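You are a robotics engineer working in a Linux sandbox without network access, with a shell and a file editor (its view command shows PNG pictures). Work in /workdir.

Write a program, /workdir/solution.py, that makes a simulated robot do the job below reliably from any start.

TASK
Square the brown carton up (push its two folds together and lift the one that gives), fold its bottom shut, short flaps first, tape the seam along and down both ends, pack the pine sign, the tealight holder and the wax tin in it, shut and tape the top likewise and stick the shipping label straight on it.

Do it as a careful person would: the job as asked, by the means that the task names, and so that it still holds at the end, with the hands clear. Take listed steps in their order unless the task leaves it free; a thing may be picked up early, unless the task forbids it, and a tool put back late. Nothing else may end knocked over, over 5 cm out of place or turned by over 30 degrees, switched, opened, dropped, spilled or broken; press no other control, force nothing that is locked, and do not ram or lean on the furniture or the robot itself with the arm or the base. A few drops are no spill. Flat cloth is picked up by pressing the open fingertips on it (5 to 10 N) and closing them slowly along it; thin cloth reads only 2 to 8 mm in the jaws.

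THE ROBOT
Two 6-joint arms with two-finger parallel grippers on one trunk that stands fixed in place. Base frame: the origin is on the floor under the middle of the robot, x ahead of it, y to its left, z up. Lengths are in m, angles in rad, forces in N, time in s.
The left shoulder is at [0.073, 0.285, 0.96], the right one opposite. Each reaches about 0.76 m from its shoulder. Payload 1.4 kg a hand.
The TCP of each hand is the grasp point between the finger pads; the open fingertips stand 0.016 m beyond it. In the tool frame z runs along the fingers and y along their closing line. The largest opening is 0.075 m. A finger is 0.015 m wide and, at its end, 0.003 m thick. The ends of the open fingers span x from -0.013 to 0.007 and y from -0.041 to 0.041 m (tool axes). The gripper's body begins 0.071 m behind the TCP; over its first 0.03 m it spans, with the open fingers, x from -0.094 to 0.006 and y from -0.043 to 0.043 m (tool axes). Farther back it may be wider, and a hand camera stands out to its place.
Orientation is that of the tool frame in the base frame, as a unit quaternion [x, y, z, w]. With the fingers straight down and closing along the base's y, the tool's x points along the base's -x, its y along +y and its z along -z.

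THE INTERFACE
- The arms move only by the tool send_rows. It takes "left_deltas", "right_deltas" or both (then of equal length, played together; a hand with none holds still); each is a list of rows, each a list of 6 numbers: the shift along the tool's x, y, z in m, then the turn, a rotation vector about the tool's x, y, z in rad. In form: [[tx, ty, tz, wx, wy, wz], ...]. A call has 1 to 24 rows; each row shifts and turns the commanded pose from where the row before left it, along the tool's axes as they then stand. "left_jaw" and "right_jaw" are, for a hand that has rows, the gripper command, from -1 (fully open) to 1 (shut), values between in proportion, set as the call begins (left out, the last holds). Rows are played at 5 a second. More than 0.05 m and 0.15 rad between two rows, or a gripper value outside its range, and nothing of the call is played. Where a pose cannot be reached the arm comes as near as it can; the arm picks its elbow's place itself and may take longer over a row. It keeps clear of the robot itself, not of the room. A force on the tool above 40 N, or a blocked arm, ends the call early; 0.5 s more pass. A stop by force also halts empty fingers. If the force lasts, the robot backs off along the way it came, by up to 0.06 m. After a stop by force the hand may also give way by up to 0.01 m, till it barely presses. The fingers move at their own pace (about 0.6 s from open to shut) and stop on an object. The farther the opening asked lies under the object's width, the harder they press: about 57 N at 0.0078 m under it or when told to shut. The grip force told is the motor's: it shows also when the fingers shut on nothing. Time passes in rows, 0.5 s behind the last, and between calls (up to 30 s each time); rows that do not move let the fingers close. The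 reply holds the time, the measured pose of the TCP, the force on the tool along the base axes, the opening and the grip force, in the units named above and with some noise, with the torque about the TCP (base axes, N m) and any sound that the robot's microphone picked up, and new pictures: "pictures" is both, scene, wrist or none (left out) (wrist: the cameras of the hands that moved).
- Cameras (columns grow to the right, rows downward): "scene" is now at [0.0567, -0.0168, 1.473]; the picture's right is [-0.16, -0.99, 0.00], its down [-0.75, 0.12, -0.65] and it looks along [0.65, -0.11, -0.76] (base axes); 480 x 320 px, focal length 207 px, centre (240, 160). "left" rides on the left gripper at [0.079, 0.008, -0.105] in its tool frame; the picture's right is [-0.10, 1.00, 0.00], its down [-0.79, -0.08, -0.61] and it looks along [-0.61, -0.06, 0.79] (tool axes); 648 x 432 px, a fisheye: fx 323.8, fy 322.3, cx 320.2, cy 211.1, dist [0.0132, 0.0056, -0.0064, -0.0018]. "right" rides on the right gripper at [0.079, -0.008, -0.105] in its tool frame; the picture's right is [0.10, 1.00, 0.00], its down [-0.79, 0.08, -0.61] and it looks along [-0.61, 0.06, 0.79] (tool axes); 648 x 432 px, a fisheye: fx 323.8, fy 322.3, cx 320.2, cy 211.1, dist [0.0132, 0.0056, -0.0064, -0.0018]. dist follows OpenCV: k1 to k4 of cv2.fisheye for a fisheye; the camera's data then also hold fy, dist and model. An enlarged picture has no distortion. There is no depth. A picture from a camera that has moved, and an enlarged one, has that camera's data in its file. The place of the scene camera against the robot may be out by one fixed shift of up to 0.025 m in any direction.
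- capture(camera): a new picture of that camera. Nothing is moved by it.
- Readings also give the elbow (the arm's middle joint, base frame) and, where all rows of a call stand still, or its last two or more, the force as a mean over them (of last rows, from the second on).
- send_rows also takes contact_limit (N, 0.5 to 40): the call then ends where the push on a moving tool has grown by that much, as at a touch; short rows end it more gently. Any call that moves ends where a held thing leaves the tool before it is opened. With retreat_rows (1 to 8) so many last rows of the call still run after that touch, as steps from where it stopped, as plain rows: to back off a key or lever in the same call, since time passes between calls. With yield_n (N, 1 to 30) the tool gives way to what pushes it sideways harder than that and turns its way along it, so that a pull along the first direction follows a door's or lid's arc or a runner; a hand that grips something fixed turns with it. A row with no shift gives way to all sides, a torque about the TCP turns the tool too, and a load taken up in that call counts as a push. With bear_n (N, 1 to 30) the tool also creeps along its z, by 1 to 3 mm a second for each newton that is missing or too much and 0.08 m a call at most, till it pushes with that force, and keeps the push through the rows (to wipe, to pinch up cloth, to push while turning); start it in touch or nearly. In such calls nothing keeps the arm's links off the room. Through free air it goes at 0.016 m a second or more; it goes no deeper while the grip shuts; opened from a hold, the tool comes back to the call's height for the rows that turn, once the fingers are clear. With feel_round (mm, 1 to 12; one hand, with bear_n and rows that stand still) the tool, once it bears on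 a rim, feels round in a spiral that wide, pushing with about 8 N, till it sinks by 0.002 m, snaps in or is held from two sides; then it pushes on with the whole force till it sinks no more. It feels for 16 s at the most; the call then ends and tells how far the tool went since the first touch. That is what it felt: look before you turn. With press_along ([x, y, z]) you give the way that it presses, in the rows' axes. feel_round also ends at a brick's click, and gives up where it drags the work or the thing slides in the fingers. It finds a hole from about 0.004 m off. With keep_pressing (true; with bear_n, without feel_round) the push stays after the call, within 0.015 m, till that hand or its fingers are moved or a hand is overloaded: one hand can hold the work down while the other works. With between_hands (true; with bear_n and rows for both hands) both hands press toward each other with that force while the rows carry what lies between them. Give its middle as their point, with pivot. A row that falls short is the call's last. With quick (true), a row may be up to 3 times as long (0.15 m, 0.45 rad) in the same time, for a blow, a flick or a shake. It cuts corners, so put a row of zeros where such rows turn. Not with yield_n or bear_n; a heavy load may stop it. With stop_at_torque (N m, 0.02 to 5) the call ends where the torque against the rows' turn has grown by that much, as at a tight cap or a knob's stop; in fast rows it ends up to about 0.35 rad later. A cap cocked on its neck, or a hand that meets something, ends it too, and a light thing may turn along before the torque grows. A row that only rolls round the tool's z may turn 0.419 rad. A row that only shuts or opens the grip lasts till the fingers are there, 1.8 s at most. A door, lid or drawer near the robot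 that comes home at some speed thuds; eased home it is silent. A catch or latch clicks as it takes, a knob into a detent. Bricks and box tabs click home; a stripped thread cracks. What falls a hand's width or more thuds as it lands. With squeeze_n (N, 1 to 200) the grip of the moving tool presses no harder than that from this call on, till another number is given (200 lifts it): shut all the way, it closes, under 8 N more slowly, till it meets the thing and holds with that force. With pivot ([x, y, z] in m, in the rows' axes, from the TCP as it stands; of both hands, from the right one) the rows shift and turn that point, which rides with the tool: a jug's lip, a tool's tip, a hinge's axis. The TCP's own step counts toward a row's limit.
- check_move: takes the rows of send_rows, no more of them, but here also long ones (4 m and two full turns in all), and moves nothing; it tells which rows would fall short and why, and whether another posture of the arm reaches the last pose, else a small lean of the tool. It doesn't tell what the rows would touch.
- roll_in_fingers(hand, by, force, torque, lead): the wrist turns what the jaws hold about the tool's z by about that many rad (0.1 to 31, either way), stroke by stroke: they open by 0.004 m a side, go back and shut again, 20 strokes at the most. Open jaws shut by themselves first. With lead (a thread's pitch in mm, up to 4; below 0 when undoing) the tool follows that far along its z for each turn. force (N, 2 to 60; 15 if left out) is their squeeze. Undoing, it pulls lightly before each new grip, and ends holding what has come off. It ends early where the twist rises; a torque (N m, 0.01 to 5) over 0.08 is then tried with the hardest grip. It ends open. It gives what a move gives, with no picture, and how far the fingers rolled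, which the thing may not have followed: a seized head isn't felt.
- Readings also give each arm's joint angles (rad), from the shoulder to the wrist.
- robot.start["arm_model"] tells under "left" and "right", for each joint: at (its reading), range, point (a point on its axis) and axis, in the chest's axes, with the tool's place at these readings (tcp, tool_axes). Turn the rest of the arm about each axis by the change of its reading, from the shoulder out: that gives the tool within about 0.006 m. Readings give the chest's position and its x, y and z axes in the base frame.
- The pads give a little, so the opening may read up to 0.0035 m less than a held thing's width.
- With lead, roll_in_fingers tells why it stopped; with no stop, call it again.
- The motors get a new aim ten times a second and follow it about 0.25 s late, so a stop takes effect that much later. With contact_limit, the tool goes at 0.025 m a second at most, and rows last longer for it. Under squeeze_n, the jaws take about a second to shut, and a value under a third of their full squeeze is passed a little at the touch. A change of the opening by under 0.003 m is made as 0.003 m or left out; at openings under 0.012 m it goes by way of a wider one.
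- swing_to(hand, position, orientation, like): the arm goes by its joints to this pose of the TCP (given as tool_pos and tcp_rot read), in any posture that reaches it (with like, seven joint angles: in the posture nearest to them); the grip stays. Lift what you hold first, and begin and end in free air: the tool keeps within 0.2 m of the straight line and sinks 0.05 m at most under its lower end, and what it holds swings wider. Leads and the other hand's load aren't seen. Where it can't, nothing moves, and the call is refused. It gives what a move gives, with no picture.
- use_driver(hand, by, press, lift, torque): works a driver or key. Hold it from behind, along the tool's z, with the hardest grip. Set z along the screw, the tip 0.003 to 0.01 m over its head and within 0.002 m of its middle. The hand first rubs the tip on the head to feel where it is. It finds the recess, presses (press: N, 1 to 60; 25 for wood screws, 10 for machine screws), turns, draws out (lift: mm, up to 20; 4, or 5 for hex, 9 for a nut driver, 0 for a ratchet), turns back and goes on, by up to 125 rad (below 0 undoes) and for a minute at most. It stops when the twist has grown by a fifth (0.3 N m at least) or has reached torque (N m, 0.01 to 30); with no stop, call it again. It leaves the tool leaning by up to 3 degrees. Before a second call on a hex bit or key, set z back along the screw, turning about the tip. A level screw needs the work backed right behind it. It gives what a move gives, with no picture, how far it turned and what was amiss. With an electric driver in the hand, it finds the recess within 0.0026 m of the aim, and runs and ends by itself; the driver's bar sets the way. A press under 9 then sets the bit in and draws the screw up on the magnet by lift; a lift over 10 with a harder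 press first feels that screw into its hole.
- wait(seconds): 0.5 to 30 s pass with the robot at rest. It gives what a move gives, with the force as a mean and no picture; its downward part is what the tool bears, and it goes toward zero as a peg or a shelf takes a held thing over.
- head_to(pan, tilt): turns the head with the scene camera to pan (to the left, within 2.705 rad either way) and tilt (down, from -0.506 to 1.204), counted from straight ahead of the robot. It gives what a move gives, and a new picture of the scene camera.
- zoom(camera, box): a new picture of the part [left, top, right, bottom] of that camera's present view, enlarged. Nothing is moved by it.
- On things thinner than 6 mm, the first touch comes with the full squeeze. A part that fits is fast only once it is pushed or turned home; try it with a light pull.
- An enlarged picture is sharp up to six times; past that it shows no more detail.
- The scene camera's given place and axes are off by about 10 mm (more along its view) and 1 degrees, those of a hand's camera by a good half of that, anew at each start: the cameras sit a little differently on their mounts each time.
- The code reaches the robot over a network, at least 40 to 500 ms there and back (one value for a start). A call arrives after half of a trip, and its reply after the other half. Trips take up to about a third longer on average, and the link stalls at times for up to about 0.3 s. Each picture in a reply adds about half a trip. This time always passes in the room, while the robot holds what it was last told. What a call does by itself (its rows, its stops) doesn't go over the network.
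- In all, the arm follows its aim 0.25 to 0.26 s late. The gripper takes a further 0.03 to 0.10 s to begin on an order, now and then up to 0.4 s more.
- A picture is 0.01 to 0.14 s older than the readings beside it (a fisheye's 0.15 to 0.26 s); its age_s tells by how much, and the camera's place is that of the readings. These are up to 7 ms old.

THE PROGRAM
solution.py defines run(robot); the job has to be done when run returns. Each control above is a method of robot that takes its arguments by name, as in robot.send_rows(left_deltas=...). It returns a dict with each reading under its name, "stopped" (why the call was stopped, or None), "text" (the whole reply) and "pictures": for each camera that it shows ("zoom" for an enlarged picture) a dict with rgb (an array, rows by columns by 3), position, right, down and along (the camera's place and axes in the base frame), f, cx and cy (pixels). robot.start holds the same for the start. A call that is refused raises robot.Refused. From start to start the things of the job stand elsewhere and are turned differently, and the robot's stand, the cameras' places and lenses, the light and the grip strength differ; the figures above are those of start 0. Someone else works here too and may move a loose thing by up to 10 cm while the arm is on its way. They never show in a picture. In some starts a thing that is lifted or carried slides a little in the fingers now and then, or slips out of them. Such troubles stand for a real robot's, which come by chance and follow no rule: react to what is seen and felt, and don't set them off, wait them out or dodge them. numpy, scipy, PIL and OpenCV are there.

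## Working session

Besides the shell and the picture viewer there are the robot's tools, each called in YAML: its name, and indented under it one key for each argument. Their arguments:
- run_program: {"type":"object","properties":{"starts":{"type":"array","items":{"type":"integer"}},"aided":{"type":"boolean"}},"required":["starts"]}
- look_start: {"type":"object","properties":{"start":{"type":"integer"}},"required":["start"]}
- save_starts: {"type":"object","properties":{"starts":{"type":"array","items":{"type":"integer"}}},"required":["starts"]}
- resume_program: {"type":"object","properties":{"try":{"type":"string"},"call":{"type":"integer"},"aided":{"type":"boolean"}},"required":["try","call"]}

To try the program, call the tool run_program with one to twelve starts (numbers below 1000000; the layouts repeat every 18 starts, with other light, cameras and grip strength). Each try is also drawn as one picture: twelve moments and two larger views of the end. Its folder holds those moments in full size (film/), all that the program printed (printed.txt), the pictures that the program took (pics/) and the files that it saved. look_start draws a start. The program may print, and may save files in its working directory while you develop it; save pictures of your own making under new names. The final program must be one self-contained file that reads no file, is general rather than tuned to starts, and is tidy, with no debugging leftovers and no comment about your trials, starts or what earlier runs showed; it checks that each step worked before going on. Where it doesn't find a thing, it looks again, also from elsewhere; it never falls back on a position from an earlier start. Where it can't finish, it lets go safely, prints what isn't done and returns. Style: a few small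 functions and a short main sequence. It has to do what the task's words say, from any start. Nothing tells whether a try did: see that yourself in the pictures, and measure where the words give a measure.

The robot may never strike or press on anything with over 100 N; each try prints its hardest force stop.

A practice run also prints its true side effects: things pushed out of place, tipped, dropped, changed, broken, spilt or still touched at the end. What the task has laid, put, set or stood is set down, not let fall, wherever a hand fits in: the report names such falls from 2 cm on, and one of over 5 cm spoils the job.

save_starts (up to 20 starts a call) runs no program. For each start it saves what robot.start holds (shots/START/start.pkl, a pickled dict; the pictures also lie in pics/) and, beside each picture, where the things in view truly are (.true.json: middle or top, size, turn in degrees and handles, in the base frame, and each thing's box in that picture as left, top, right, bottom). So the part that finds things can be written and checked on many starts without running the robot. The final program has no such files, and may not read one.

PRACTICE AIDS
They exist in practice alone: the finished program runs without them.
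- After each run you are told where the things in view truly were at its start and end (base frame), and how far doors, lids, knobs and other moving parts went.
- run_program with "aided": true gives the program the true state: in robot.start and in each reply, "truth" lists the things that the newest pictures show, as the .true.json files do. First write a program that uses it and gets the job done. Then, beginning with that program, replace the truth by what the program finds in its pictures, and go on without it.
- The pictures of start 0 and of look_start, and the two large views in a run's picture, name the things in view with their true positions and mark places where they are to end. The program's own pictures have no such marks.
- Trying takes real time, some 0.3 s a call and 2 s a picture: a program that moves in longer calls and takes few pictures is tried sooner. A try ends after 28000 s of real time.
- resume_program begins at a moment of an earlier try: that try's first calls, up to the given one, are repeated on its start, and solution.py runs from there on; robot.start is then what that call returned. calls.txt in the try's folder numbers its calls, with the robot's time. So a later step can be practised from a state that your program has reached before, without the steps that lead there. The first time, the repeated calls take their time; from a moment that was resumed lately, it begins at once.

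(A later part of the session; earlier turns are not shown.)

```bash
cd /workdir; for r in 004_start1 005_start1 006_start1 007_start1 008_start1 009_start0 010_start0 011_start10 012_start3 013_start10; do echo "== $r"; grep -v '^ *$' runs/$r/printed.txt | cut -c1-210 | head -24; done | head -150
```

```text
== 004_start1
 left t 2.0 pos [0.298  0.2962 0.9481] err [-2.  -3.8 -1.9] [-0.1  1.6  1.7] F [7.5, -0.1, 2.4] gap 0.075
still left t 2.7 pos [0.2995 0.2972 0.948 ] err [-0.5 -2.8 -2. ] [-0.2  1.3  0.7] F [6.4, 0.0, 2.4] gap 0.075
still left t 3.5 pos [0.2994 0.2972 0.9479] err [-0.6 -2.8 -2.1] [-0.2  1.3  0.7] F [7.0, 0.1, 1.9] gap 0.075
still left t 4.2 pos [0.2994 0.2972 0.9479] err [-0.6 -2.8 -2.1] [-0.2  1.3  0.7] F [7.2, 0.5, 1.5] gap 0.075
out left t 5.2 pos [0.346  0.2973 0.9495] err [-4.  -2.7 -0.5] [-0.2 -0.8  0.7] F [-7.0, -0.8, -2.4] gap 0.075
back left t 6.2 pos [0.3005 0.2973 0.9496] err [ 0.5 -2.7 -0.4] [-0.2  0.6  0.6] F [5.7, -0.1, 1.9] gap 0.075
out left t 7.1 pos [0.3459 0.2977 0.9495] err [-4.1 -2.3 -0.5] [-0.2 -0.9  0.5] F [-7.4, -1.6, -2.9] gap 0.075
back left t 8.1 pos [0.3019 0.2979 0.9493] err [ 1.9 -2.1 -0.7] [-0.2  0.6  0.5] F [6.2, -0.3, 2.0] gap 0.075
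out left t 9.1 pos [0.2966 0.3478 0.9488] err [-3.4 -2.2 -1.2] [-0.1  0.8  1.6] F [2.5, -0.5, 0.2] gap 0.075
back left t 10.0 pos [0.3004 0.3029 0.9483] err [ 0.4  2.9 -1.7] [-0.2  0.9 -1.3] F [7.7, 1.1, 2.1] gap 0.075
out left t 11.0 pos [0.2956 0.3489 0.9484] err [-4.4 -1.1 -1.6] [-0.1  1.   1.6] F [0.5, 0.3, -0.8] gap 0.075
back left t 11.9 pos [0.2998 0.3028 0.9486] err [-0.2  2.8 -1.4] [-0.2  1.  -1.4] F [6.2, 0.7, 1.2] gap 0.075
out left t 12.9 pos [0.2974 0.301  0.9091] err [-2.6  1.   9.1] [-0.2  0.1 -0.2] F [0.8, 1.4, 3.1] gap 0.075
back left t 13.8 pos [0.3046 0.301  0.9393] err [  4.6   1.  -10.7] [-0.2 -0.1 -0.2] F [0.7, 0.8, -4.0] gap 0.075
out left t 14.8 pos [0.2959 0.2996 0.908 ] err [-4.1 -0.4  8. ] [-0.2  0.3 -0.2] F [0.1, 0.3, 3.2] gap 0.075
back left t 15.8 pos [0.3031 0.2999 0.9388] err [  3.1  -0.1 -11.2] [-0.2 -0.  -0.2] F [0.8, 0.4, -3.1] gap 0.075
out left t 16.5 pos [0.3009 0.2997 0.9418] err [-3.1 -0.3 -8.2] [-0.2  0.7 -0.2] F [-2.2, 0.6, -4.1] gap 0.075
back left t 17.3 pos [0.3009 0.3    0.9421] err [ 0.9  0.  -7.9] [-0.2  0.7 -0.1] F [2.8, 0.5, -3.1] gap 0.075
out left t 18.0 pos [0.301  0.3001 0.9419] err [-3.   0.1 -8.1] [-0.2  0.7 -0.1] F [-2.0, 0.6, -4.4] gap 0.075
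back left t 18.8 pos [0.301  0.2998 0.9422] err [ 1.  -0.2 -7.8] [-0.2  0.6 -0.2] F [2.4, 0.9, -2.2] gap 0.075
out left t 19.6 pos [0.2982 0.2999 0.943 ] err [ -1.8  -0.1 -11. ] [-0.2  1.3 -0.1] F [0.4, 1.0, -4.5] gap 0.075
back left t 20.3 pos [0.2978 0.2999 0.9431] err [-2.2 -0.1 -6.9] [-0.2  1.3 -0.1] F [2.8, 0.5, -2.1] gap 0.075
out left t 21.1 pos [0.2972 0.2998 0.9435] err [ -2.8  -0.2 -10.5] [-0.2  1.5 -0.2] F [0.4, 0.8, -4.8] gap 0.075
back left t 21.8 pos [0.2975 0.2997 0.9434] err [-2.5 -0.3 -6.6] [-0.2  1.4 -0.2] F [1.7, 1.2, -1.9] gap 0.075
== 005_start1
(array([-0.5179,  0.6107,  1.9392, -0.9791, -1.0529, -0.9273]), np.float64(0.4831434461250417))
 left t 6.2 pos [ 0.4023 -0.0771  0.9834] err [2.3 2.9 3.4] [ 0.4 -0.   1.6] F [-5.4, 4.1, 2.1] gap 0.075
(array([-0.5984,  0.4405,  2.1856, -1.0554, -0.9724,  0.6435]), np.float64(0.48064297810217305))
 left t 10.5 pos [ 0.4012 -0.0805  0.9651] err [  1.2  -0.5 -14.9] [ 1.3  2.8 -0.7] F [6.9, -3.7, -3.8] gap 0.075
(array([-0.5984,  0.4405,  2.1856, -1.0554, -0.9724,  0.6435]), np.float64(0.48064297810217305))
 left t 12.6 pos [ 0.4009 -0.0803  0.966 ] err [  0.9  -0.3 -14. ] [ 1.3  2.2 -0.7] F [6.9, -4.1, -3.4] gap 0.0
(array([-0.5179,  0.6107,  1.9392, -0.9791, -1.0529, -0.9273]), np.float64(0.4831434461250417))
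 left t 16.9 pos [ 0.3976 -0.0804  0.9858] err [-2.4 -0.4  5.8] [-0.2 -1.8  0.6] F [-7.8, 3.9, 1.5] gap 0.0
== 006_start1
 l t 2.1 pos [0.417 0.189 0.892] err [-10  13  -4] [3.5 2.7 3.3] F [-8  2 -1] gap 0.075
 r t 3.3 pos [ 0.415 -0.238  0.895] err [-12  -2   0] [-1.5  0.6  3. ] F [-8  0 -2] gap 0.075
 l t 5.1 pos [0.427 0.175 0.784] err [ 0  4 -1] [ 1.1 -0.   0.6] F [0 2 3] gap 0.0
 r t 5.1 pos [ 0.424 -0.232  0.784] err [-3 -1 -1] [-0.9  0.3  0.2] F [ 1 -1  2] gap 0.0
 l t 7.0 pos [0.428 0.174 0.76 ] err [1 3 8] [ 1.  -0.4  0.6] F [0 2 8] gap 0.0
 r t 7.0 pos [ 0.426 -0.232  0.756] err [-1 -1  4] [-0.8  0.1  0.2] F [1 0 6] gap 0.0
   TRUE  in[0.385, 0.045, 0.818] y-90 rw=2 lw=2 rbf=0 bw=178 lbf=0 ltf=0 bbf=0 btf=0 fbf=0
 l t 9.5 pos [0.43  0.15  0.755] err [3 5 1] [ 1.1 -0.8  0.1] F [-8  3  3] gap 0.0
 r t 9.5 pos [ 0.426 -0.228  0.756] err [ -1 -28   2] [-4.9  0.2 -0.7] F [-2 -8  5] gap 0.0
   TRUE  in[0.386, 0.045, 0.818] y-90 lw=2 rw=2 lbf=0 ltf=0 bw=178 rbf=0 fbf=0 ftf=0 bbf=0 btf=0
 l t 11.5 pos [0.43  0.151 0.755] err [3 6 1] [ 1.5 -0.9  0.2] F [-9  4  4] gap 0.0
 r t 11.5 pos [ 0.423 -0.213  0.766] err [ -4 -14 -12] [-3.4  0.8 -0.2] F [-1 -4 -5] gap 0.0
   TRUE 10 in[0.386, 0.048, 0.821] y-90 lw=2 rw=2 bw=178 rbf=0 lbf=0 ltf=0 bbf=0 fbf=0 ftf=0 btf=0
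 l t 14.0 pos [0.43  0.152 0.755] err [3 6 1] [ 1.5 -0.9  0.3] F [-8  3  4] gap 0.0
 r t 14.0 pos [ 0.425 -0.209  0.804] err [ -2 -21 -11] [-4.4  1.  -0.4] F [ 0 -6 -5] gap 0.0
   TRUE 25 in[0.387, 0.056, 0.831] y-90 lw=2 rw=2 bw=178 rbf=0 lbf=0 ltf=0 bbf=0 fbf=0 ftf=0 btf=0
 l t 16.8 pos [0.43  0.152 0.755] err [3 6 1] [ 1.6 -0.8  0.4] F [-9  5  4] gap 0.0
 r t 16.8 pos [ 0.424 -0.2    0.845] err [ -3 -39 -13] [-7.9  1.1 -0.5] F [ -1 -10  -3] gap 0.0
   TRUE 45 in[0.387, 0.067, 0.842] y-90 lw=2 rw=2 bw=178 lbf=0 rbf=0 ltf=0 fbf=0 bbf=0 ftf=0 btf=0
 l t 19.6 pos [0.431 0.153 0.755] err [4 7 1] [ 1.8 -0.8  0.4] F [-6  6  4] gap 0.0
 r t 19.6 pos [ 0.423 -0.187  0.874] err [ -4 -65 -14] [-13.3   1.6  -0.6] F [ -1 -15  -1] gap 0.0
   TRUE 65 in[0.387, 0.077, 0.849] y-90 lw=2 rw=2 bw=178 lbf=0 rbf=0 ltf=0 fbf=0 bbf=0 ftf=0 btf=0
 l t 21.9 pos [0.431 0.155 0.754] err [ 4 10  0] [ 2.2 -0.8  0.4] F [-7  6  5] gap 0.0
 r t 21.9 pos [ 0.421 -0.176  0.893] err [ -6 -87  -6] [-17.5   1.7  -1. ] F [ -8 -21   4] gap 0.0
== 007_start1
 l t 7.0 pos [0.429 0.168 0.756] err [2 2 3] [ 0.9 -0.8  0.4] F [1 1 3] gap 0.0
 r t 7.0 pos [ 0.426 -0.229  0.756] err [-2 -1  4] [-0.7  0.2  0. ] F [ 1 -1  6] gap 0.0
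 l t 9.0 pos [0.428 0.142 0.76 ] err [ 1 -9  3] [-1.8 -0.7 -0.4] F [-9  8  3] gap 0.0
 r t 9.0 pos [ 0.424 -0.216  0.759] err [-3  5  2] [1.1 0.4 0.3] F [-2 -4 -1] gap 0.0
   TRUE 5 in[0.385, 0.041, 0.819] y-90 lw=2 rw=2 bw=178 rbf=-0 lbf=0 ltf=0 bbf=0 fbf=0 ftf=0 btf=0
 l t 11.0 pos [0.429 0.139 0.76 ] err [  2 -12   3] [-2.2 -0.8 -0.4] F [-9 15  3] gap 0.0
 r t 11.0 pos [ 0.425 -0.214  0.759] err [-2  7  2] [1.6 0.4 0.4] F [ -6 -12  -1] gap 0.0
   TRUE 12 in[0.385, 0.042, 0.819] y-90 lw=2 rw=2 bw=178 rbf=-0 lbf=0 ltf=0 bbf=0 fbf=0 ftf=0 btf=0
 l t 13.1 pos [0.43  0.136 0.76 ] err [  3 -15   3] [-2.6 -1.  -0.4] F [-5 19  3] gap 0.0
 r t 13.1 pos [ 0.425 -0.212  0.759] err [-2  9  3] [1.9 0.4 0.5] F [ -2 -18  -2] gap 0.0
   TRUE 20 in[0.385, 0.042, 0.819] y-90 lw=2 rw=2 bw=178 rbf=-0 lbf=0 ltf=0 bbf=0 fbf=0 ftf=0 btf=0
 l t 15.1 pos [0.43  0.134 0.76 ] err [  3 -17   4] [-3.  -1.2 -0.4] F [-8 27  2] gap 0.0
 r t 15.1 pos [ 0.425 -0.21   0.76 ] err [-2 12  3] [2.2 0.4 0.7] F [ -1 -25  -2] gap 0.0
   TRUE 28 in[0.385, 0.042, 0.819] y-90 lw=2 rw=2 bw=178 rbf=-0 lbf=0 ltf=0 bbf=0 fbf=0 ftf=0 btf=0
TEXT ['stops so far: 1', 'stopped in row 5 (right hand): the arm was blocked (hand on something outside); the commanded pose is now the measured one']
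STOP stopped in row 5 (right hand): the arm was blocked (hand on something outside); the commanded pose is now the measured one
 l t 16.7 pos [0.429 0.141 0.76 ] err [0 0 0] [0. 0. 0.] F [1 1 0] gap 0.0
 r t 16.7 pos [ 0.424 -0.216  0.759] err [0 0 0] [0. 0. 0.] F [ 0 -3 -1] gap 0.0
   TRUE 34 in[0.385, 0.042, 0.819] y-90 lw=2 rw=2 bw=178 rbf=-0 lbf=0 ltf=0 bbf=0 fbf=0 ftf=0 btf=0
TEXT ['stops so far: 2', 'stopped in row 16 (right hand): the arm was blocked (hand on something outside); the commanded pose is now the measured one']
STOP stopped in row 16 (right hand): the arm was blocked (hand on something outside); the commanded pose is now the measured one
 l t 20.4 pos [0.429 0.14  0.76 ] err [0 0 0] [0. 0. 0.] F [2 2 2] gap 0.0
 r t 20.4 pos [ 0.423 -0.215  0.772] err [0 0 0] [0. 0. 0.] F [ 0 -2  0] gap 0.0
   TRUE 0.015 in[0.385, 0.045, 0.822] y-90 lw=2 rw=2 bw=178 rbf=-0 lbf=0 ltf=0 bbf=0 fbf=0 ftf=0 btf=0
== 008_start1
(array([-0.6418,  0.1339,  2.5652, -0.0687,  0.3505, -0.5493]), np.float64(0.48879138194460703))
TEXT ["left hand out of reach, approached as far as the arm can: row 4 (row 4: the arm would meet the robot's body; short by 0.012 m and 0.0 rad)"]
 l t 4.1 pos [0.317 0.153 0.808] err [-3  3  8] [ 0.6  1.5 -0. ] F [1 1 3] gap 0.075
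(array([-0.5747,  0.0945,  2.6168, -0.1011,  0.3171, -0.4878]), np.float64(0.4372006423162538))
 l t 5.6 pos [0.321 0.17  0.81 ] err [ 1  0 10] [0.1 0.1 0. ] F [ 4 -5 -1] gap 0.075
(array([-1.0106,  0.5333,  1.9476,  0.3046,  0.5074, -0.9173]), np.float64(1.0286030980799497))
 l t 8.4 pos [ 0.322 -0.02   0.814] err [ 2  0 14] [-0.1  0.1 -0. ] F [-2  7  2] gap 0.075
(array([ 0.4215,  0.0252,  2.7025, -0.1546, -0.2369,  0.352 ]), np.float64(0.351537038522058))
TEXT ["right hand out of reach, approached as far as the arm can: row 4 (row 4: the arm would meet the robot's body; short by 0.012 m and 0.0 rad)"]
 r t 11.9 pos [ 0.309 -0.218  0.807] err [-11  -8   7] [-1.5  3.4  0.1] F [ 1 -2 14] gap 0.075
(array([ 0.1967, -0.0341,  2.7702, -0.1963, -0.1123,  0.1618]), np.float64(0.2837689791504938))
 r t 13.7 pos [ 0.32  -0.26   0.809] err [0 0 9] [0.  0.4 0.3] F [ 6  2 -1] gap 0.075
(array([ 0.2804,  0.459 ,  2.0481,  0.531 ,  0.1408, -0.934 ]), np.float64(1.0049611376899141))
 r t 17.6 pos [ 0.383 -0.22   0.803] err [ 3  0 13] [ 0.2 -0.3 -0.1] F [-6 -3  0] gap 0.075
== 009_start0
   start [('back wall', 178.0), ('left wall', 2.0)] {'name': 'brown carton inside', 'top': [0.386, -0.092, 0.818], 'size': [0.198, 0.138], 'yaw': -93.0}
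 l t 10.6 pos [0.428 0.008 0.76 ] err [ -5 -11   4] [-2.8  0.3 -1.1] F [-10  28   3] gap 0.0
 r t 10.6 pos [ 0.412 -0.347  0.756] err [-2 10  0] [2.7 0.2 0.3] F [  2 -24  -1] gap 0.0
 l t 13.2 pos [0.428 0.008 0.758] err [ -6 -11   2] [-2.7  0.4 -1.1] F [-11  27   3] gap 0.0
 r t 13.2 pos [ 0.417 -0.346  0.788] err [ 3 11  7] [ 3.2 -0.4  0.2] F [ -1 -23  -2] gap 0.0
   (20, 20) [('left wall', 2.0), ('back wall', 178.0)] {'name': 'brown carton inside', 'top': [0.388, -0.087, 0.827], 'size': [0.198, 0.138], 'yaw': -92.0}
   start [('left wall', 2.0), ('back wall', 178.0)] {'name': 'brown carton inside', 'top': [0.387, -0.091, 0.818], 'size': [0.198, 0.138], 'yaw': -93.0}
 l t 24.1 pos [0.432 0.    0.76 ] err [ -3 -14   3] [-2.8 -0.3 -0.4] F [-8 29  3] gap 0.0
 r t 24.1 pos [ 0.411 -0.348  0.756] err [-4  3 -1] [1.4 0.7 0.1] F [ -2 -26   2] gap 0.0
 l t 26.7 pos [0.432 0.001 0.76 ] err [ -2 -13   3] [-2.4 -0.4 -0.4] F [-8 30  3] gap 0.0
 r t 26.7 pos [ 0.419 -0.346  0.786] err [3 5 4] [ 1.4 -0.3  0.6] F [ -2 -23  -3] gap 0.0
   (0, 0) [('left wall', 2.0), ('back wall', 178.0)] {'name': 'brown carton inside', 'top': [0.39, -0.091, 0.827], 'size': [0.198, 0.138], 'yaw': -91.0}
   start [('left wall', 2.0), ('back wall', 178.0)] {'name': 'brown carton inside', 'top': [0.389, -0.095, 0.818], 'size': [0.198, 0.138], 'yaw': -92.0}
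 l t 37.9 pos [0.43  0.002 0.759] err [ -5 -16   3] [-3.3 -0.3 -1.6] F [-11  27   3] gap 0.0
 r t 37.9 pos [ 0.417 -0.352  0.756] err [-5  2 -1] [0.8 0.8 0.5] F [  2 -24   3] gap 0.0
 l t 40.5 pos [0.429 0.004 0.757] err [ -6 -14   1] [-2.7  0.1 -1.5] F [-11  27   2] gap 0.0
 r t 40.5 pos [ 0.425 -0.349  0.785] err [3 5 3] [ 1.1 -0.   0.7] F [  0 -22  -3] gap 0.0
   (25, 0) [('left wall', 2.0), ('back wall', 178.0)] {'name': 'brown carton inside', 'top': [0.39, -0.094, 0.826], 'size': [0.198, 0.138], 'yaw': -91.0}
   start [('left wall', 2.0), ('back wall', 178.0)] {'name': 'brown carton inside', 'top': [0.389, -0.098, 0.818], 'size': [0.198, 0.138], 'yaw': -92.0}
 l t 51.5 pos [0.434 0.002 0.76 ] err [-1 -6  3] [-1.4 -0.1 -0.2] F [-15  35   2] gap 0.0
 r t 51.5 pos [ 0.419 -0.35   0.76 ] err [-2 14  4] [3.4 0.3 0.2] F [  3 -24   2] gap 0.0
 l t 54.1 pos [0.435 0.002 0.759] err [ 0 -7  2] [-1.5 -0.2 -0.2] F [-13  33   3] gap 0.0
 r t 54.1 pos [ 0.423 -0.35   0.789] err [ 2 14  8] [ 3.7 -0.2 -0.1] F [  0 -23  -3] gap 0.0
   (0, 25) [('left wall', 2.0), ('back wall', 178.0)] {'name': 'brown carton inside', 'top': [0.391, -0.09, 0.827], 'size': [0.198, 0.138], 'yaw': -91.0}
== 010_start0
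(20, 6, 20, 0) [178.0] [(9, 781), (12, 784), (16, 785), (19, 786), (24, 788), (27, 790)] [2.0] 0.0032 0.0
(20, 0, 35, 0) [2.0] [(7, 781), (11, 783), (15, 787), (20, 794)] [14.6] 0.0 0.0
(30, 0, 30, 0) [2.0] [(7, 780), (10, 784), (15, 785), (19, 787), (22, 787), (26, 789)] [2.0] 0.0 0.0
(40, 0, 10, 0) [2.0] [(8, 780), (11, 782), (16, 784), (19, 785), (24, 787), (26, 788)] [2.0] 0.0 0.0
(20, 6, 20, 19) [2.0] [(1, 793), (1, 800), (2, 809)] [2.0] 0.006 0.019
(10, 0, 30, 11) [2.0] [(1, 795), (3, 803), (2, 814)] [178.0] 0.0 0.0111
(30, 3, 30, 11) [178.0] [(1, 795), (0, 806)] [2.0] 0.0041 0.0111
(40, 0, 30, 0) [2.0] [(1, 792), (3, 802)] [178.0] 0.0 0.0
(20, 10, 20, 0) [178.0] [(0, 788), (1, 797), (4, 806)] [178.0] 0.0102 0.0
TEXT ['right hand out of reach, approached as far as the arm can: row 1 (row 1: joint 4 at its end (1 is at the shoulder); short by 0.011 m and 0.052 rad)']
TEXT ['right hand out of reach, approached as far as the arm can: row 2 (row 2: joint 4 at its end (1 is at the shoulder); short by 0.01 m and 0.052 rad)']
TEXT ['right hand out of reach, approached as far as the arm can: row 2 (row 2: joint 4 at its end (1 is at the shoulder); short by 0.01 m and 0.052 rad)']
TEXT ['right hand out of reach, approached as far as the arm can: row 2 (row 2: joint 4 at its end (1 is at the shoulder); short by 0.01 m and 0.052 rad)']
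TEXT ['right hand out of reach, approached as far as the arm can: row 2 (row 2: joint 4 at its end (1 is at the shoulder); short by 0.01 m and 0.052 rad)']
(50, 0, 20, 0) [178.0] [(8, 790), (8, 790), (8, 792), (8, 795), (8, 798), (7, 802)] [178.0] 0.0 0.0
== 011_start10
(5, 45) [0.4078 0.1373] [(2, 782), (6, 782), (8, 783), (10, 784), (14, 787), (16, 789), (21, 798)] [17.8]
(20, 45) [0.4088 0.1401] [(4, 779), (6, 782), (10, 782), (5, 800)] [17.2]
(5, 35) [0.4069 0.1276] [(4, 779), (7, 780), (10, 782), (13, 784), (17, 786), (20, 788), (24, 794)] [17.1]
(20, 35) [0.407  0.1254] [(6, 782), (9, 784), (11, 788), (15, 791), (17, 796)] [20.5]
(20, 55) [0.409 0.12 ] [(0, 796)] [3.4]
(30, 40) [0.408  0.0996] [(1, 784), (2, 789)] [3.4]
(15, 40) [0.4089 0.0724] [(3, 785), (2, 790)] [3.5]
(20, 25) [0.4139 0.0531] [(5, 779), (8, 782), (11, 784), (14, 785), (15, 787), (19, 790), (21, 793), (23, 797)] [15.3]
== 012_start3
```

```bash
cd /workdir; for r in 012_start3 013_start10 014_start1 015_start10 ; do echo "== $r"; grep -v '^ *$' runs/$r/printed.txt | cut -c1-250 | head -22; done; cat dev/e2.py | cut -c1-200; sed -n 1,60p dev/lib1.py | cut -c1-200
```

```text
== 012_start3
   TRUE  in[0.348, 0.069, 0.818] y-96 lw=2.0 lbf=0.0 bw=178.0 ltf=0.0 fbf=0.0 btf=0.0 bbf=0.0 ftf=0.0
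[(6, 781), (9, 783), (11, 783), (15, 783), (17, 784), (20, 785), (24, 786), (26, 787)]
   TRUE  in[0.35, 0.075, 0.827] y-95 lw=2.0 lbf=0.0 bw=178.0 ltf=0.0 fbf=0.0 bbf=0.0 ftf=0.0 btf=0.0
 l t 25.0 pos [0.398 0.179 0.752] err [-4  0 -3] [-0.2  0.4 -0.2] F [3 4 5] gap 0.0
 r t 25.0 pos [ 0.366 -0.192  0.798] err [  1 -16 -11] [-4.   0.  -0.5] F [ 0 -9 -5] gap 0.0
   TRUE 25 in[0.352, 0.077, 0.83] y-94 lw=2.0 lbf=0.0 bw=178.0 ltf=0.0 fbf=0.0 bbf=0.0 ftf=-0.0 btf=0.0
 l t 27.8 pos [0.398 0.179 0.752] err [-4  0 -3] [-0.2  0.4 -0.2] F [4 4 4] gap 0.0
 r t 27.8 pos [ 0.369 -0.184  0.835] err [  2 -33 -15] [-8.   0.5 -1.5] F [ -2 -15  -2] gap 0.0
   TRUE 45 in[0.354, 0.086, 0.84] y-94 lw=2.0 lbf=0.0 bw=178.0 ltf=0.0 fbf=0.0 bbf=0.0 ftf=-0.0 btf=0.0
 l t 30.6 pos [0.398 0.18  0.752] err [-4  1 -4] [-0.2  0.3 -0.1] F [3 5 6] gap 0.0
 r t 30.6 pos [ 0.373 -0.175  0.857] err [  2 -62 -22] [-14.4   0.2  -3.2] F [ -2 -22   1] gap 0.0
   TRUE 65 in[0.357, 0.093, 0.844] y-94 lw=2.0 lbf=0.0 bw=178.0 ltf=0.0 fbf=0.1 bbf=0.0 ftf=-0.0 btf=0.0
 l t 33.2 pos [0.398 0.186 0.752] err [-3  7 -3] [1.  0.8 1.5] F [3 7 7] gap 0.0
 r t 33.2 pos [ 0.393 -0.164  0.864] err [ 18 -85 -27] [-19.1  -3.   -5.4] F [ -6 -28   6] gap 0.0
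   TRUE 80 in[0.363, 0.099, 0.846] y-91 lw=2.0 lbf=0.0 bw=178.0 ltf=0.0 fbf=0.4 bbf=0.0 ftf=-0.0 btf=0.0
 l t 35.4 pos [0.399 0.189 0.752] err [-3 10 -3] [1.6 1.1 2.2] F [2 7 8] gap 0.0
 r t 35.4 pos [ 0.408 -0.156  0.872] err [  31 -100  -22] [-21.8  -5.7  -7.7] F [ -6 -32   8] gap 0.0
   TRUE 90 in[0.368, 0.104, 0.848] y-88 lw=2.1 lbf=-0.0 bw=177.9 ltf=0.0 fbf=0.4 bbf=0.0 ftf=-0.0 btf=0.0
 r t 38.0 pos [ 0.379 -0.163  0.86 ] err [  6 -72 -28] [-17.4  -0.4  -4.3] F [  7 -18   5] gap 0.0
   TRUE 75 in[0.361, 0.104, 0.845] y-93 lw=2.1 lbf=-0.0 bw=177.9 ltf=0.0 fbf=0.3 bbf=0.0 ftf=-0.0 btf=0.0
 r t 40.6 pos [ 0.363 -0.166  0.855] err [ -7 -42 -18] [-10.6   1.9  -2.3] F [  1 -11   6] gap 0.0
   TRUE 60 in[0.357, 0.105, 0.845] y-96 lw=2.1 lbf=-0.0 bw=177.9 ltf=0.0 fbf=0.3 bbf=0.0 ftf=-0.0 btf=0.0
== 013_start10
load 12 12 [(10, 0, -10, -11, 2.0), (18, 0, -17, -19, 2.0), (18, 0.02, -17, -16, 2.0), (18, 0.04, -16, -16, 2.0), (24, 0.04, -22, -23, 2.0), (24, 0.06, -21, -23, 2.0)] [[-5, -12, -2], [14, 11, 14]]
load 20 12 [(10, 0, -10, -10, 2.0), (18, 0, -17, -18, 2.0), (18, 0.02, -18, -17, 2.0), (18, 0.04, -18, -17, 2.0), (24, 0.04, -22, -22, 2.0), (24, 0.06, -24, -24, 2.0)] [[-6, -11, -2], [19, 14, 18]]
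load 20 25 [(10, 0, -9, -10, 2.0), (18, 0, -16, -17, 2.0), (18, 0.02, -17, -17, 2.0), (18, 0.04, -16, -17, 2.0), (24, 0.04, -23, -23, 2.0), (24, 0.06, -21, -25, 2.0)] [[-8, -13, -1], [22, 13, 23]]
load 20 35 [(10, 0, -10, -10, 2.0), (18, 0, -19, -18, 2.0), (18, 0.02, -17, -17, 2.0), (18, 0.04, -16, -17, 2.0), (24, 0.04, -23, -22, 2.0), (24, 0.06, -24, -24, 2.0)] [[-8, -13, 0], [21, 12, 23]]
load 12 35 [(10, 0, -9, -9, 2.0), (18, 0, -16, -16, 2.0), (18, 0.02, -15, -13, 2.0), (18, 0.04, -14, -15, 2.0), (24, 0.04, -22, -20, 2.0), (24, 0.06, -21, -24, 2.0)] [[-5, -10, -2], [14, 16, 25]]
load 25 45 [(10, 0, -10, -12, 2.0), (18, 0, -15, -18, 2.0), (18, 0.02, -16, -17, 2.0), (18, 0.04, -16, -18, 2.0), (24, 0.04, -22, -24, 2.0), (24, 0.06, -7, -8, 2.1)] [[-15, -56, 10], [-6, 56, 63]]
load 25 0 [(10, 0, -10, -12, 2.0), (18, 0, -18, -17, 2.0), (18, 0.02, -18, -16, 2.0), (18, 0.04, -17, -16, 2.0), (24, 0.04, -24, -21, 2.0), (24, 0.06, -23, -22, 2.0)] [[-7, -12, -2], [16, 17, 17]]
load 5 5 [(10, 0, -9, -13, 2.0), (18, 0, -16, -19, 2.0), (18, 0.02, -17, -16, 2.0), (18, 0.04, -18, -17, 2.0), (24, 0.04, -22, -22, 2.0), (24, 0.06, -22, -20, 2.0)] [[-1, -8, -2], [9, 19, 18]]
roll 20 25 [(10, 0, -9, -11, 2.0), (18, 0, -16, -18, 2.0), (18, 0.02, -17, -17, 2.0), (18, 0.04, -17, -18, 2.0), (24, 0.04, -21, -23, 2.0), (24, 0.06, -22, -25, 2.0)] [[-4, -12, -2], [13, 15, 15]]
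roll 20 12 [(10, 0, -10, -12, 2.0), (18, 0, -17, -20, 2.0), (18, 0.02, -16, -18, 2.0), (18, 0.04, -16, -20, 2.0), (24, 0.04, -21, -25, 2.0), (24, 0.06, -21, -26, 2.0)] [[-7, -13, 0], [17, 18, 29]]
lift 20 35 [(10, 0.02, -10, -9, 2.0), (18, 0.02, -16, -16, 2.0), (18, 0.02, -17, -15, 2.0), (18, 0.04, -16, -16, 2.0), (24, 0.04, -21, -23, 2.0), (24, 0.06, -22, -23, 2.0)] [[-2, -15, 0], [12, 15, 28]]
TEXT ['stops so far: 1, the hardest at 40 N', 'stopped in row 4 (right hand): the force on the tool passed its limit at 40 N (the readings are from after the stop); the commanded pose is now the measured one']
STOP stopped in row 4 (right hand): the force on the tool passed its limit at 40 N (the readings are from after the stop); the commanded pose is now the measured one
lift 20 45 [(10, 0.02, -9, -8, 2.0), (18, 0.02, -16, -16, 2.0), (18, 0.02, -16, -17, 2.0), (18, 0.04, -15, -17, 2.0), (24, 0.04, -22, -22, 2.0), (24, 0.06, -1, 0, 2.0)] [[0, 0, 0], [0, 0, 0]]
TEXT ['stops so far: 1, the hardest at 40 N']
TEXT ['stops so far: 1, the hardest at 40 N']
TEXT ['stops so far: 1, the hardest at 40 N']
== 014_start1
   TRUE start in[0.385, 0.045, 0.818] y-90 rbf=-0.0 rw=2.0 bbf=0.0 bw=178.0 lbf=0.0 btf=0.0 fbf=0.0 lw=2.0 ltf=0.0
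(array([-1.063 ,  0.6117,  2.1008,  0.2061,  0.3782,  0.5507]), np.float64(0.9532265007915743))
 l t 7.8 pos [0.275 0.044 0.759] err [-8  2  4] [0.2 1.5 0. ] F [-3 -1 11] gap 0.0
 r t 7.8 pos [ 0.422 -0.229  0.756] err [-5  1  1] [0.3 0.6 0.3] F [0 0 5] gap 0.0
 l t 8.9 pos [0.276 0.044 0.76 ] err [-7  1 -1] [0.1 1.4 0. ] F [-2  1  0] gap 0.0
 l t 11.1 pos [0.302 0.042 0.763] err [-2  0  2] [ 0.   0.5 -0. ] F [-4  6  4] gap 0.0
 l t 12.8 pos [0.301 0.042 0.762] err [-3 -1  2] [-0.2  0.9 -0.1] F [-5  5 11] gap 0.0
   TRUE pinned in[0.391, 0.044, 0.818] y-91 fbf=-0.1 lbf=0.1 rw=2.0 rbf=-0.0 bw=178.0 lw=2.0 bbf=0.0 btf=0.0 ltf=0.0 ftf=0.0
 r t 14.5 pos [ 0.422 -0.225  0.756] err [ -5 -11   1] [-0.3  1.5 -1. ] F [ 6 -7  2] gap 0.0
 r t 16.7 pos [ 0.427 -0.215  0.779] err [ -6  -3 -10] [-0.7  1.4 -0.1] F [ 0 -2 -5] gap 0.0
   TRUE 15 in[0.393, 0.045, 0.819] y-90 fbf=-0.1 lbf=0.1 rw=9.5 rbf=-0.0 bw=170.5 lw=9.5 bbf=0.0 btf=0.0 ltf=0.0 ftf=0.0
 r t 19.1 pos [ 0.432 -0.208  0.812] err [ -1  -9 -13] [-1.3  0.6 -0.2] F [-1 -3 -7] gap 0.0
   TRUE 30 in[0.379, 0.048, 0.834] y-87 fbf=-0.2 lbf=1.1 rw=13.4 bw=166.6 rbf=-0.0 lw=13.4 bbf=0.0 btf=0.0 ltf=0.0 ftf=0.0
 r t 21.5 pos [ 0.434 -0.21   0.792] err [1 1 2] [-0.3 -0.4  0.1] F [ 1 -1  3] gap 0.0
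   TRUE 15 in[0.397, 0.049, 0.818] y-87 fbf=-0.0 lbf=0.4 rw=2.0 rbf=-0.0 bw=178.0 lw=2.0 bbf=0.1 btf=0.1 ltf=0.1 ftf=0.3
 r t 23.8 pos [ 0.432 -0.213  0.767] err [-1  2  7] [ 0.3  0.4 -0. ] F [0 1 5] gap 0.0
   TRUE 3 in[0.397, 0.049, 0.819] y-87 fbf=-0.1 lbf=0.4 rw=2.0 rbf=-0.0 bw=178.0 bbf=0.1 lw=2.0 btf=0.1 ltf=0.1 ftf=0.3
 r t 26.6 pos [ 0.431 -0.194  0.817] err [-2  0 -6] [ 0.4  1.  -0.3] F [-1  0 -4] gap 0.0
   TRUE 30 in[0.397, 0.049, 0.818] y-87 fbf=-0.1 lbf=0.4 rw=2.0 rbf=-0.0 bw=178.0 lw=2.0 bbf=0.1 btf=0.1 ltf=0.1 ftf=0.3
 r t 29.0 pos [ 0.432 -0.165  0.854] err [-1 -1 -8] [-0.2  0.8 -0.3] F [ 0 -1 -5] gap 0.0
   TRUE 50 in[0.397, 0.049, 0.818] y-87 fbf=-0.1 lbf=0.4 rw=2.0 bw=178.0 rbf=-0.0 lw=2.0 bbf=0.1 btf=0.1 ltf=0.1 ftf=0.3
 r t 31.5 pos [ 0.432 -0.125  0.878] err [-1 -2 -9] [-0.3  1.  -0.2] F [ 0 -2 -4] gap 0.0
== 015_start10
20 5 0 13.3 [8.7, 23.5, 1.0] [-9.4, -25.2, 1.8] [0.4053, 0.2472, 0.7557] [0.3676, -0.0948, 0.7776] None [] 2.0
20 5 1 16.7 [4.6, 27.9, 1.5] [-10.3, -32.0, 2.7] [0.4059, 0.2396, 0.7563] [0.3657, -0.0952, 0.7767] None [] 2.0
20 5 2 19.8 [-0.4, 1.2, -1.6] [2.8, 2.0, -0.5] [0.405, 0.2462, 0.7565] [0.3626, -0.102, 0.7784] stopped in row 11 (left hand): the arm was blocked (hand on something outside); the commanded pose is now the measured one ['stops so far: 1', 'stopped in
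TEXT ['stops so far: 1']
TEXT ['stops so far: 1']
TEXT ['stops so far: 1']
TEXT ['stops so far: 1']
TEXT ['stops so far: 1']
12 12 0 34.8 [0.0, 22.8, 3.8] [-9.4, -25.7, 2.2] [0.3989, 0.2423, 0.7592] [0.3732, -0.1004, 0.7708] None ['stops so far: 1'] 2.0
12 12 1 38.1 [-6.1, 28.6, -0.4] [-10.4, -31.9, 2.0] [0.4027, 0.2309, 0.7626] [0.3619, -0.1045, 0.7653] None ['stops so far: 1'] 2.2
12 12 2 41.4 [-0.6, 29.8, 0.4] [-15.8, -36.4, 1.1] [0.4233, 0.2219, 0.772] [0.3329, -0.103, 0.7629] None ['stops so far: 1'] 2.2
TEXT ['stops so far: 1']
TEXT ['stops so far: 1']
TEXT ['stops so far: 1']
TEXT ['stops so far: 1']
TEXT ['stops so far: 1']
20 20 0 57.8 [11.5, 22.0, 0.9] [-11.0, -24.7, 3.6] [0.419, 0.2429, 0.7579] [0.3356, -0.0953, 0.7611] None ['stops so far: 1'] 2.0
20 20 1 61.1 [12.1, 25.9, 1.0] [-12.0, -30.3, 8.6] [0.4382, 0.2308, 0.7601] [0.3206, -0.0914, 0.7603] None ['stops so far: 1'] 2.0
20 20 2 64.6 [0.0, 1.0, -0.4] [0.3, -1.7, 0.5] [0.4395, 0.237, 0.7638] [0.3165, -0.0954, 0.7581] stopped in row 12 (left hand): the arm was blocked (hand on something outside); the commanded pose is now the measured one ['stops so far: 2', 'stopped i
TEXT ['stops so far: 2']
TEXT ['stops so far: 2']
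TEXT ['stops so far: 2']
import pickle
def run(robot):
    g=Rig(robot); log=[]
    robot.head_to(pan=0.0,tilt=1.0)
    g.go(right=([0.25,-0.45,0.95],DOWN))
    # hand views: tool y towards the camera, tool x towards the camera
    for p,R,j in (([0.40,-0.08,0.98],frame([0.0,-1,0],[-0.8,0,-0.6]),-1),([0.40,-0.08,0.98],frame([0,-1,0],[0.6,0,-0.8]),-1),([0.40,-0.08,0.98],frame([0,-1,0],[0.6,0,-0.8]),1),([0.40,-0.08,0.98],frame
        print(joints('left',np.array(p),R))
        if joints('left',np.array(p),R)[1]<0: continue
        r=g.go(left=(p,R),jaw=j,rest=4,pictures='both'); g.show('left')
        zoom(robot,'scene',r['pictures']['scene'],g.pose('left')[0]-0.07*R[:,2],55)
    g.go(left=([0.3,0.3,0.95],DOWN))
    rng=np.random.default_rng(0)
    for i in range(60):
        w={}
        for h in SIDE:
            while True:
                p=np.array([rng.uniform(0.28,0.5),SIDE[h]*rng.uniform(0.17,0.35),rng.uniform(0.9,1.05)])
                R=rot([0,1,0],-rng.uniform(0,60))@rot([1,0,0],rng.uniform(-30,30))@rot([0,0,1],rng.uniform(-60,60))@DOWN
                if i%3:
                    p=g.cmd[h][0]+rng.normal(0,0.02,3); R=rot(rng.normal(size=3),8)@g.cmd[h][1]
                if joints(h,p,R)[1]>0.15 and p[2]>0.88 and p[0]<0.52 and SIDE[h]*p[1]>0.15: break
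            w[h]=(p,R)
        r=g.go(rest=2,**w)
        log.append({h:(g.cmd[h],g.pose(h),r[h+'_joint angles'],r[h+'_force'],r[h+'_ft_torque']) for h in SIDE})
    pickle.dump(log,open('log.pkl','wb'))
DOWN=frame([0,0,-1],[-1,0,0])
def tool_pose(hand,q):
    yaw,q2,q3,q4,side,roll=q
    fore=np.pi/2-q2-q3; pitch=q4-fore
    r=0.02+0.264*np.sin(q2)+0.245*np.cos(fore)-0.06*np.sin(fore)+0.074*np.cos(pitch)
    h=0.264*np.cos(q2)+0.245*np.sin(fore)+0.06*np.cos(fore)-0.074*np.sin(pitch)
    z=np.array([np.cos(pitch)*np.cos(side),np.sin(side),-np.sin(pitch)*np.cos(side)])
    x0=np.array([-np.sin(pitch),0,-np.cos(pitch)]); x=x0*np.cos(roll)+np.cross(z,x0)*np.sin(roll)
    Rz=rot([0,0,1],np.degrees(yaw)); R=Rz@frame(z,x)
    return np.array([0.06,0.3*SIDE[hand],0.96])+Rz@[r,0,h]+R@[0.044,0,0.1662],R
DRAG=np.array([0.005,0.016,0.019,0.02,0.018,0.013])
STIFF=np.array([80,80,80,10,10,10.])
def jacobian(h,q,at=(0,0,0)):
    p,R=tool_pose(h,q); J=np.zeros((3,6))
    for i in range(6):
        p1,R1=tool_pose(h,q+1e-4*np.eye(6)[i]); J[:,i]=(p1+R1@at-p-R@at)/1e-4
    return J
class Rig:
    def __init__(s,robot):
        s.r=robot; s.last=robot.start; s.cmd={h:s.pose(h) for h in SIDE}; s.aim=dict(s.cmd); s.lead={h:np.zeros(6) for h in SIDE}
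        s.log=[]; s.bias={h:np.zeros(3) for h in SIDE}; s.load={h:None for h in SIDE}; s.push={h:np.zeros(3) for h in SIDE}; s.at={h:np.array([-0.003,0,0.014]) for h in SIDE}
    def pose(s,h):
        return np.array(s.last[h+'_tool_pos']),Rot.from_quat(s.last[h+'_tcp_rot']).as_matrix()
    def swing(s,h,p,R):
        s.last=s.r.swing_to(hand=h,position=[float(v) for v in p],orientation=[float(v) for v in Rot.from_matrix(R).as_quat()])
        s.cmd[h]=s.aim[h]=(np.array(p,float),R); s.lead[h]=np.zeros(6); s.bias[h]=np.zeros(3)
    def rows(s,h,way,n):
        out=[]; p,R=s.aim[h]; cp,cR=s.cmd[h]; q=joints(h,p,R)[0]; lead=s.lead[h]; F=s.push[h]
        for (p1,R1,*F1),k in zip(way,n):
            w=Rot.from_matrix(R.T@R1).as_rotvec(); p0,R0,F0=p,R,F; F1=np.array(F1[0],float) if F1 else np.zeros(3)
            for i in range(1,k+1):
                p=p0+(p1-p0)*i/k; R=R0@Rot.from_rotvec(w*i/k).as_matrix()
                qn,m=joints(h,p,R)
                if m<0 and i==k: print('OUT OF REACH',h,p.round(2),qn.round(1),round(m,2))
                lead=np.clip(lead+8*(qn-q),-DRAG,DRAG); q=qn
                F=F0+(F1-F0)*i/k
                pn,Rn=tool_pose(h,q+lead+(jacobian(h,q,s.at[h]).T@F/STIFF if F.any() else 0)+(jacobian(h,q,s.load[h][1])[2]*s.load[h][0]/STIFF if s.load[h] else 0))
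                pn=pn+s.bias[h]; d=cR.T@(pn-cp); t=Rot.from_matrix(cR.T@Rn).as_rotvec()
                f=min(1,0.049/max(np.linalg.norm(d),1e-9),0.148/max(np.linalg.norm(t),1e-9))
                cp,cR=cp+cR@d*f,cR@Rot.from_rotvec(t*f).as_matrix()
                out.append(([*(d*f),*(t*f)],(cp,cR),(p,R),lead,F))
        return out
    def go(s,left=None,right=None,step=0.03,turn=0.1,jaw=None,rest=0,**kw):
        ways={h:(w if isinstance(w,list) else [w]) for h,w in(('left',left),('right',right)) if w is not None}
        n=[]
        for i in range(len(next(iter(ways.values())))):
            k=1
            for h,w in ways.items():
                a=w[i-1] if i else s.aim[h]
                k=max(k,np.linalg.norm(np.array(w[i][0])-a[0])/step,Rot.from_matrix(a[1].T@w[i][1]).magnitude()/turn,np.linalg.norm((np.array(w[i][2]) if len(w[i])>2 else 0)-(s.push[h] if not i else n
            n.append(int(np.ceil(k-1e-6)))
        rows={h:s.rows(h,[(np.array(p,float),*R) for p,*R in w],n) for h,w in ways.items()}
        for h in rows: rows[h]+=[([0]*6,*rows[h][-1][1:])]*rest
        N=sum(n)+rest; pics=kw.pop('pictures',None)
        for i in range(0,N,24):
            a={h+'_deltas':[[float(v) for v in r[0]] for r in rows[h][i:i+24]] for h in rows}
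            if jaw is not None: a.update({h+'_jaw':(jaw[h] if isinstance(jaw,dict) else jaw) for h in rows if not isinstance(jaw,dict) or h in jaw})
            if pics and i+24>=N: a['pictures']=pics
            s.last=s.r.send_rows(**a,**kw)
            for h in rows: _,s.cmd[h],s.aim[h],s.lead[h],s.push[h]=rows[h][i:i+24][-1]
```

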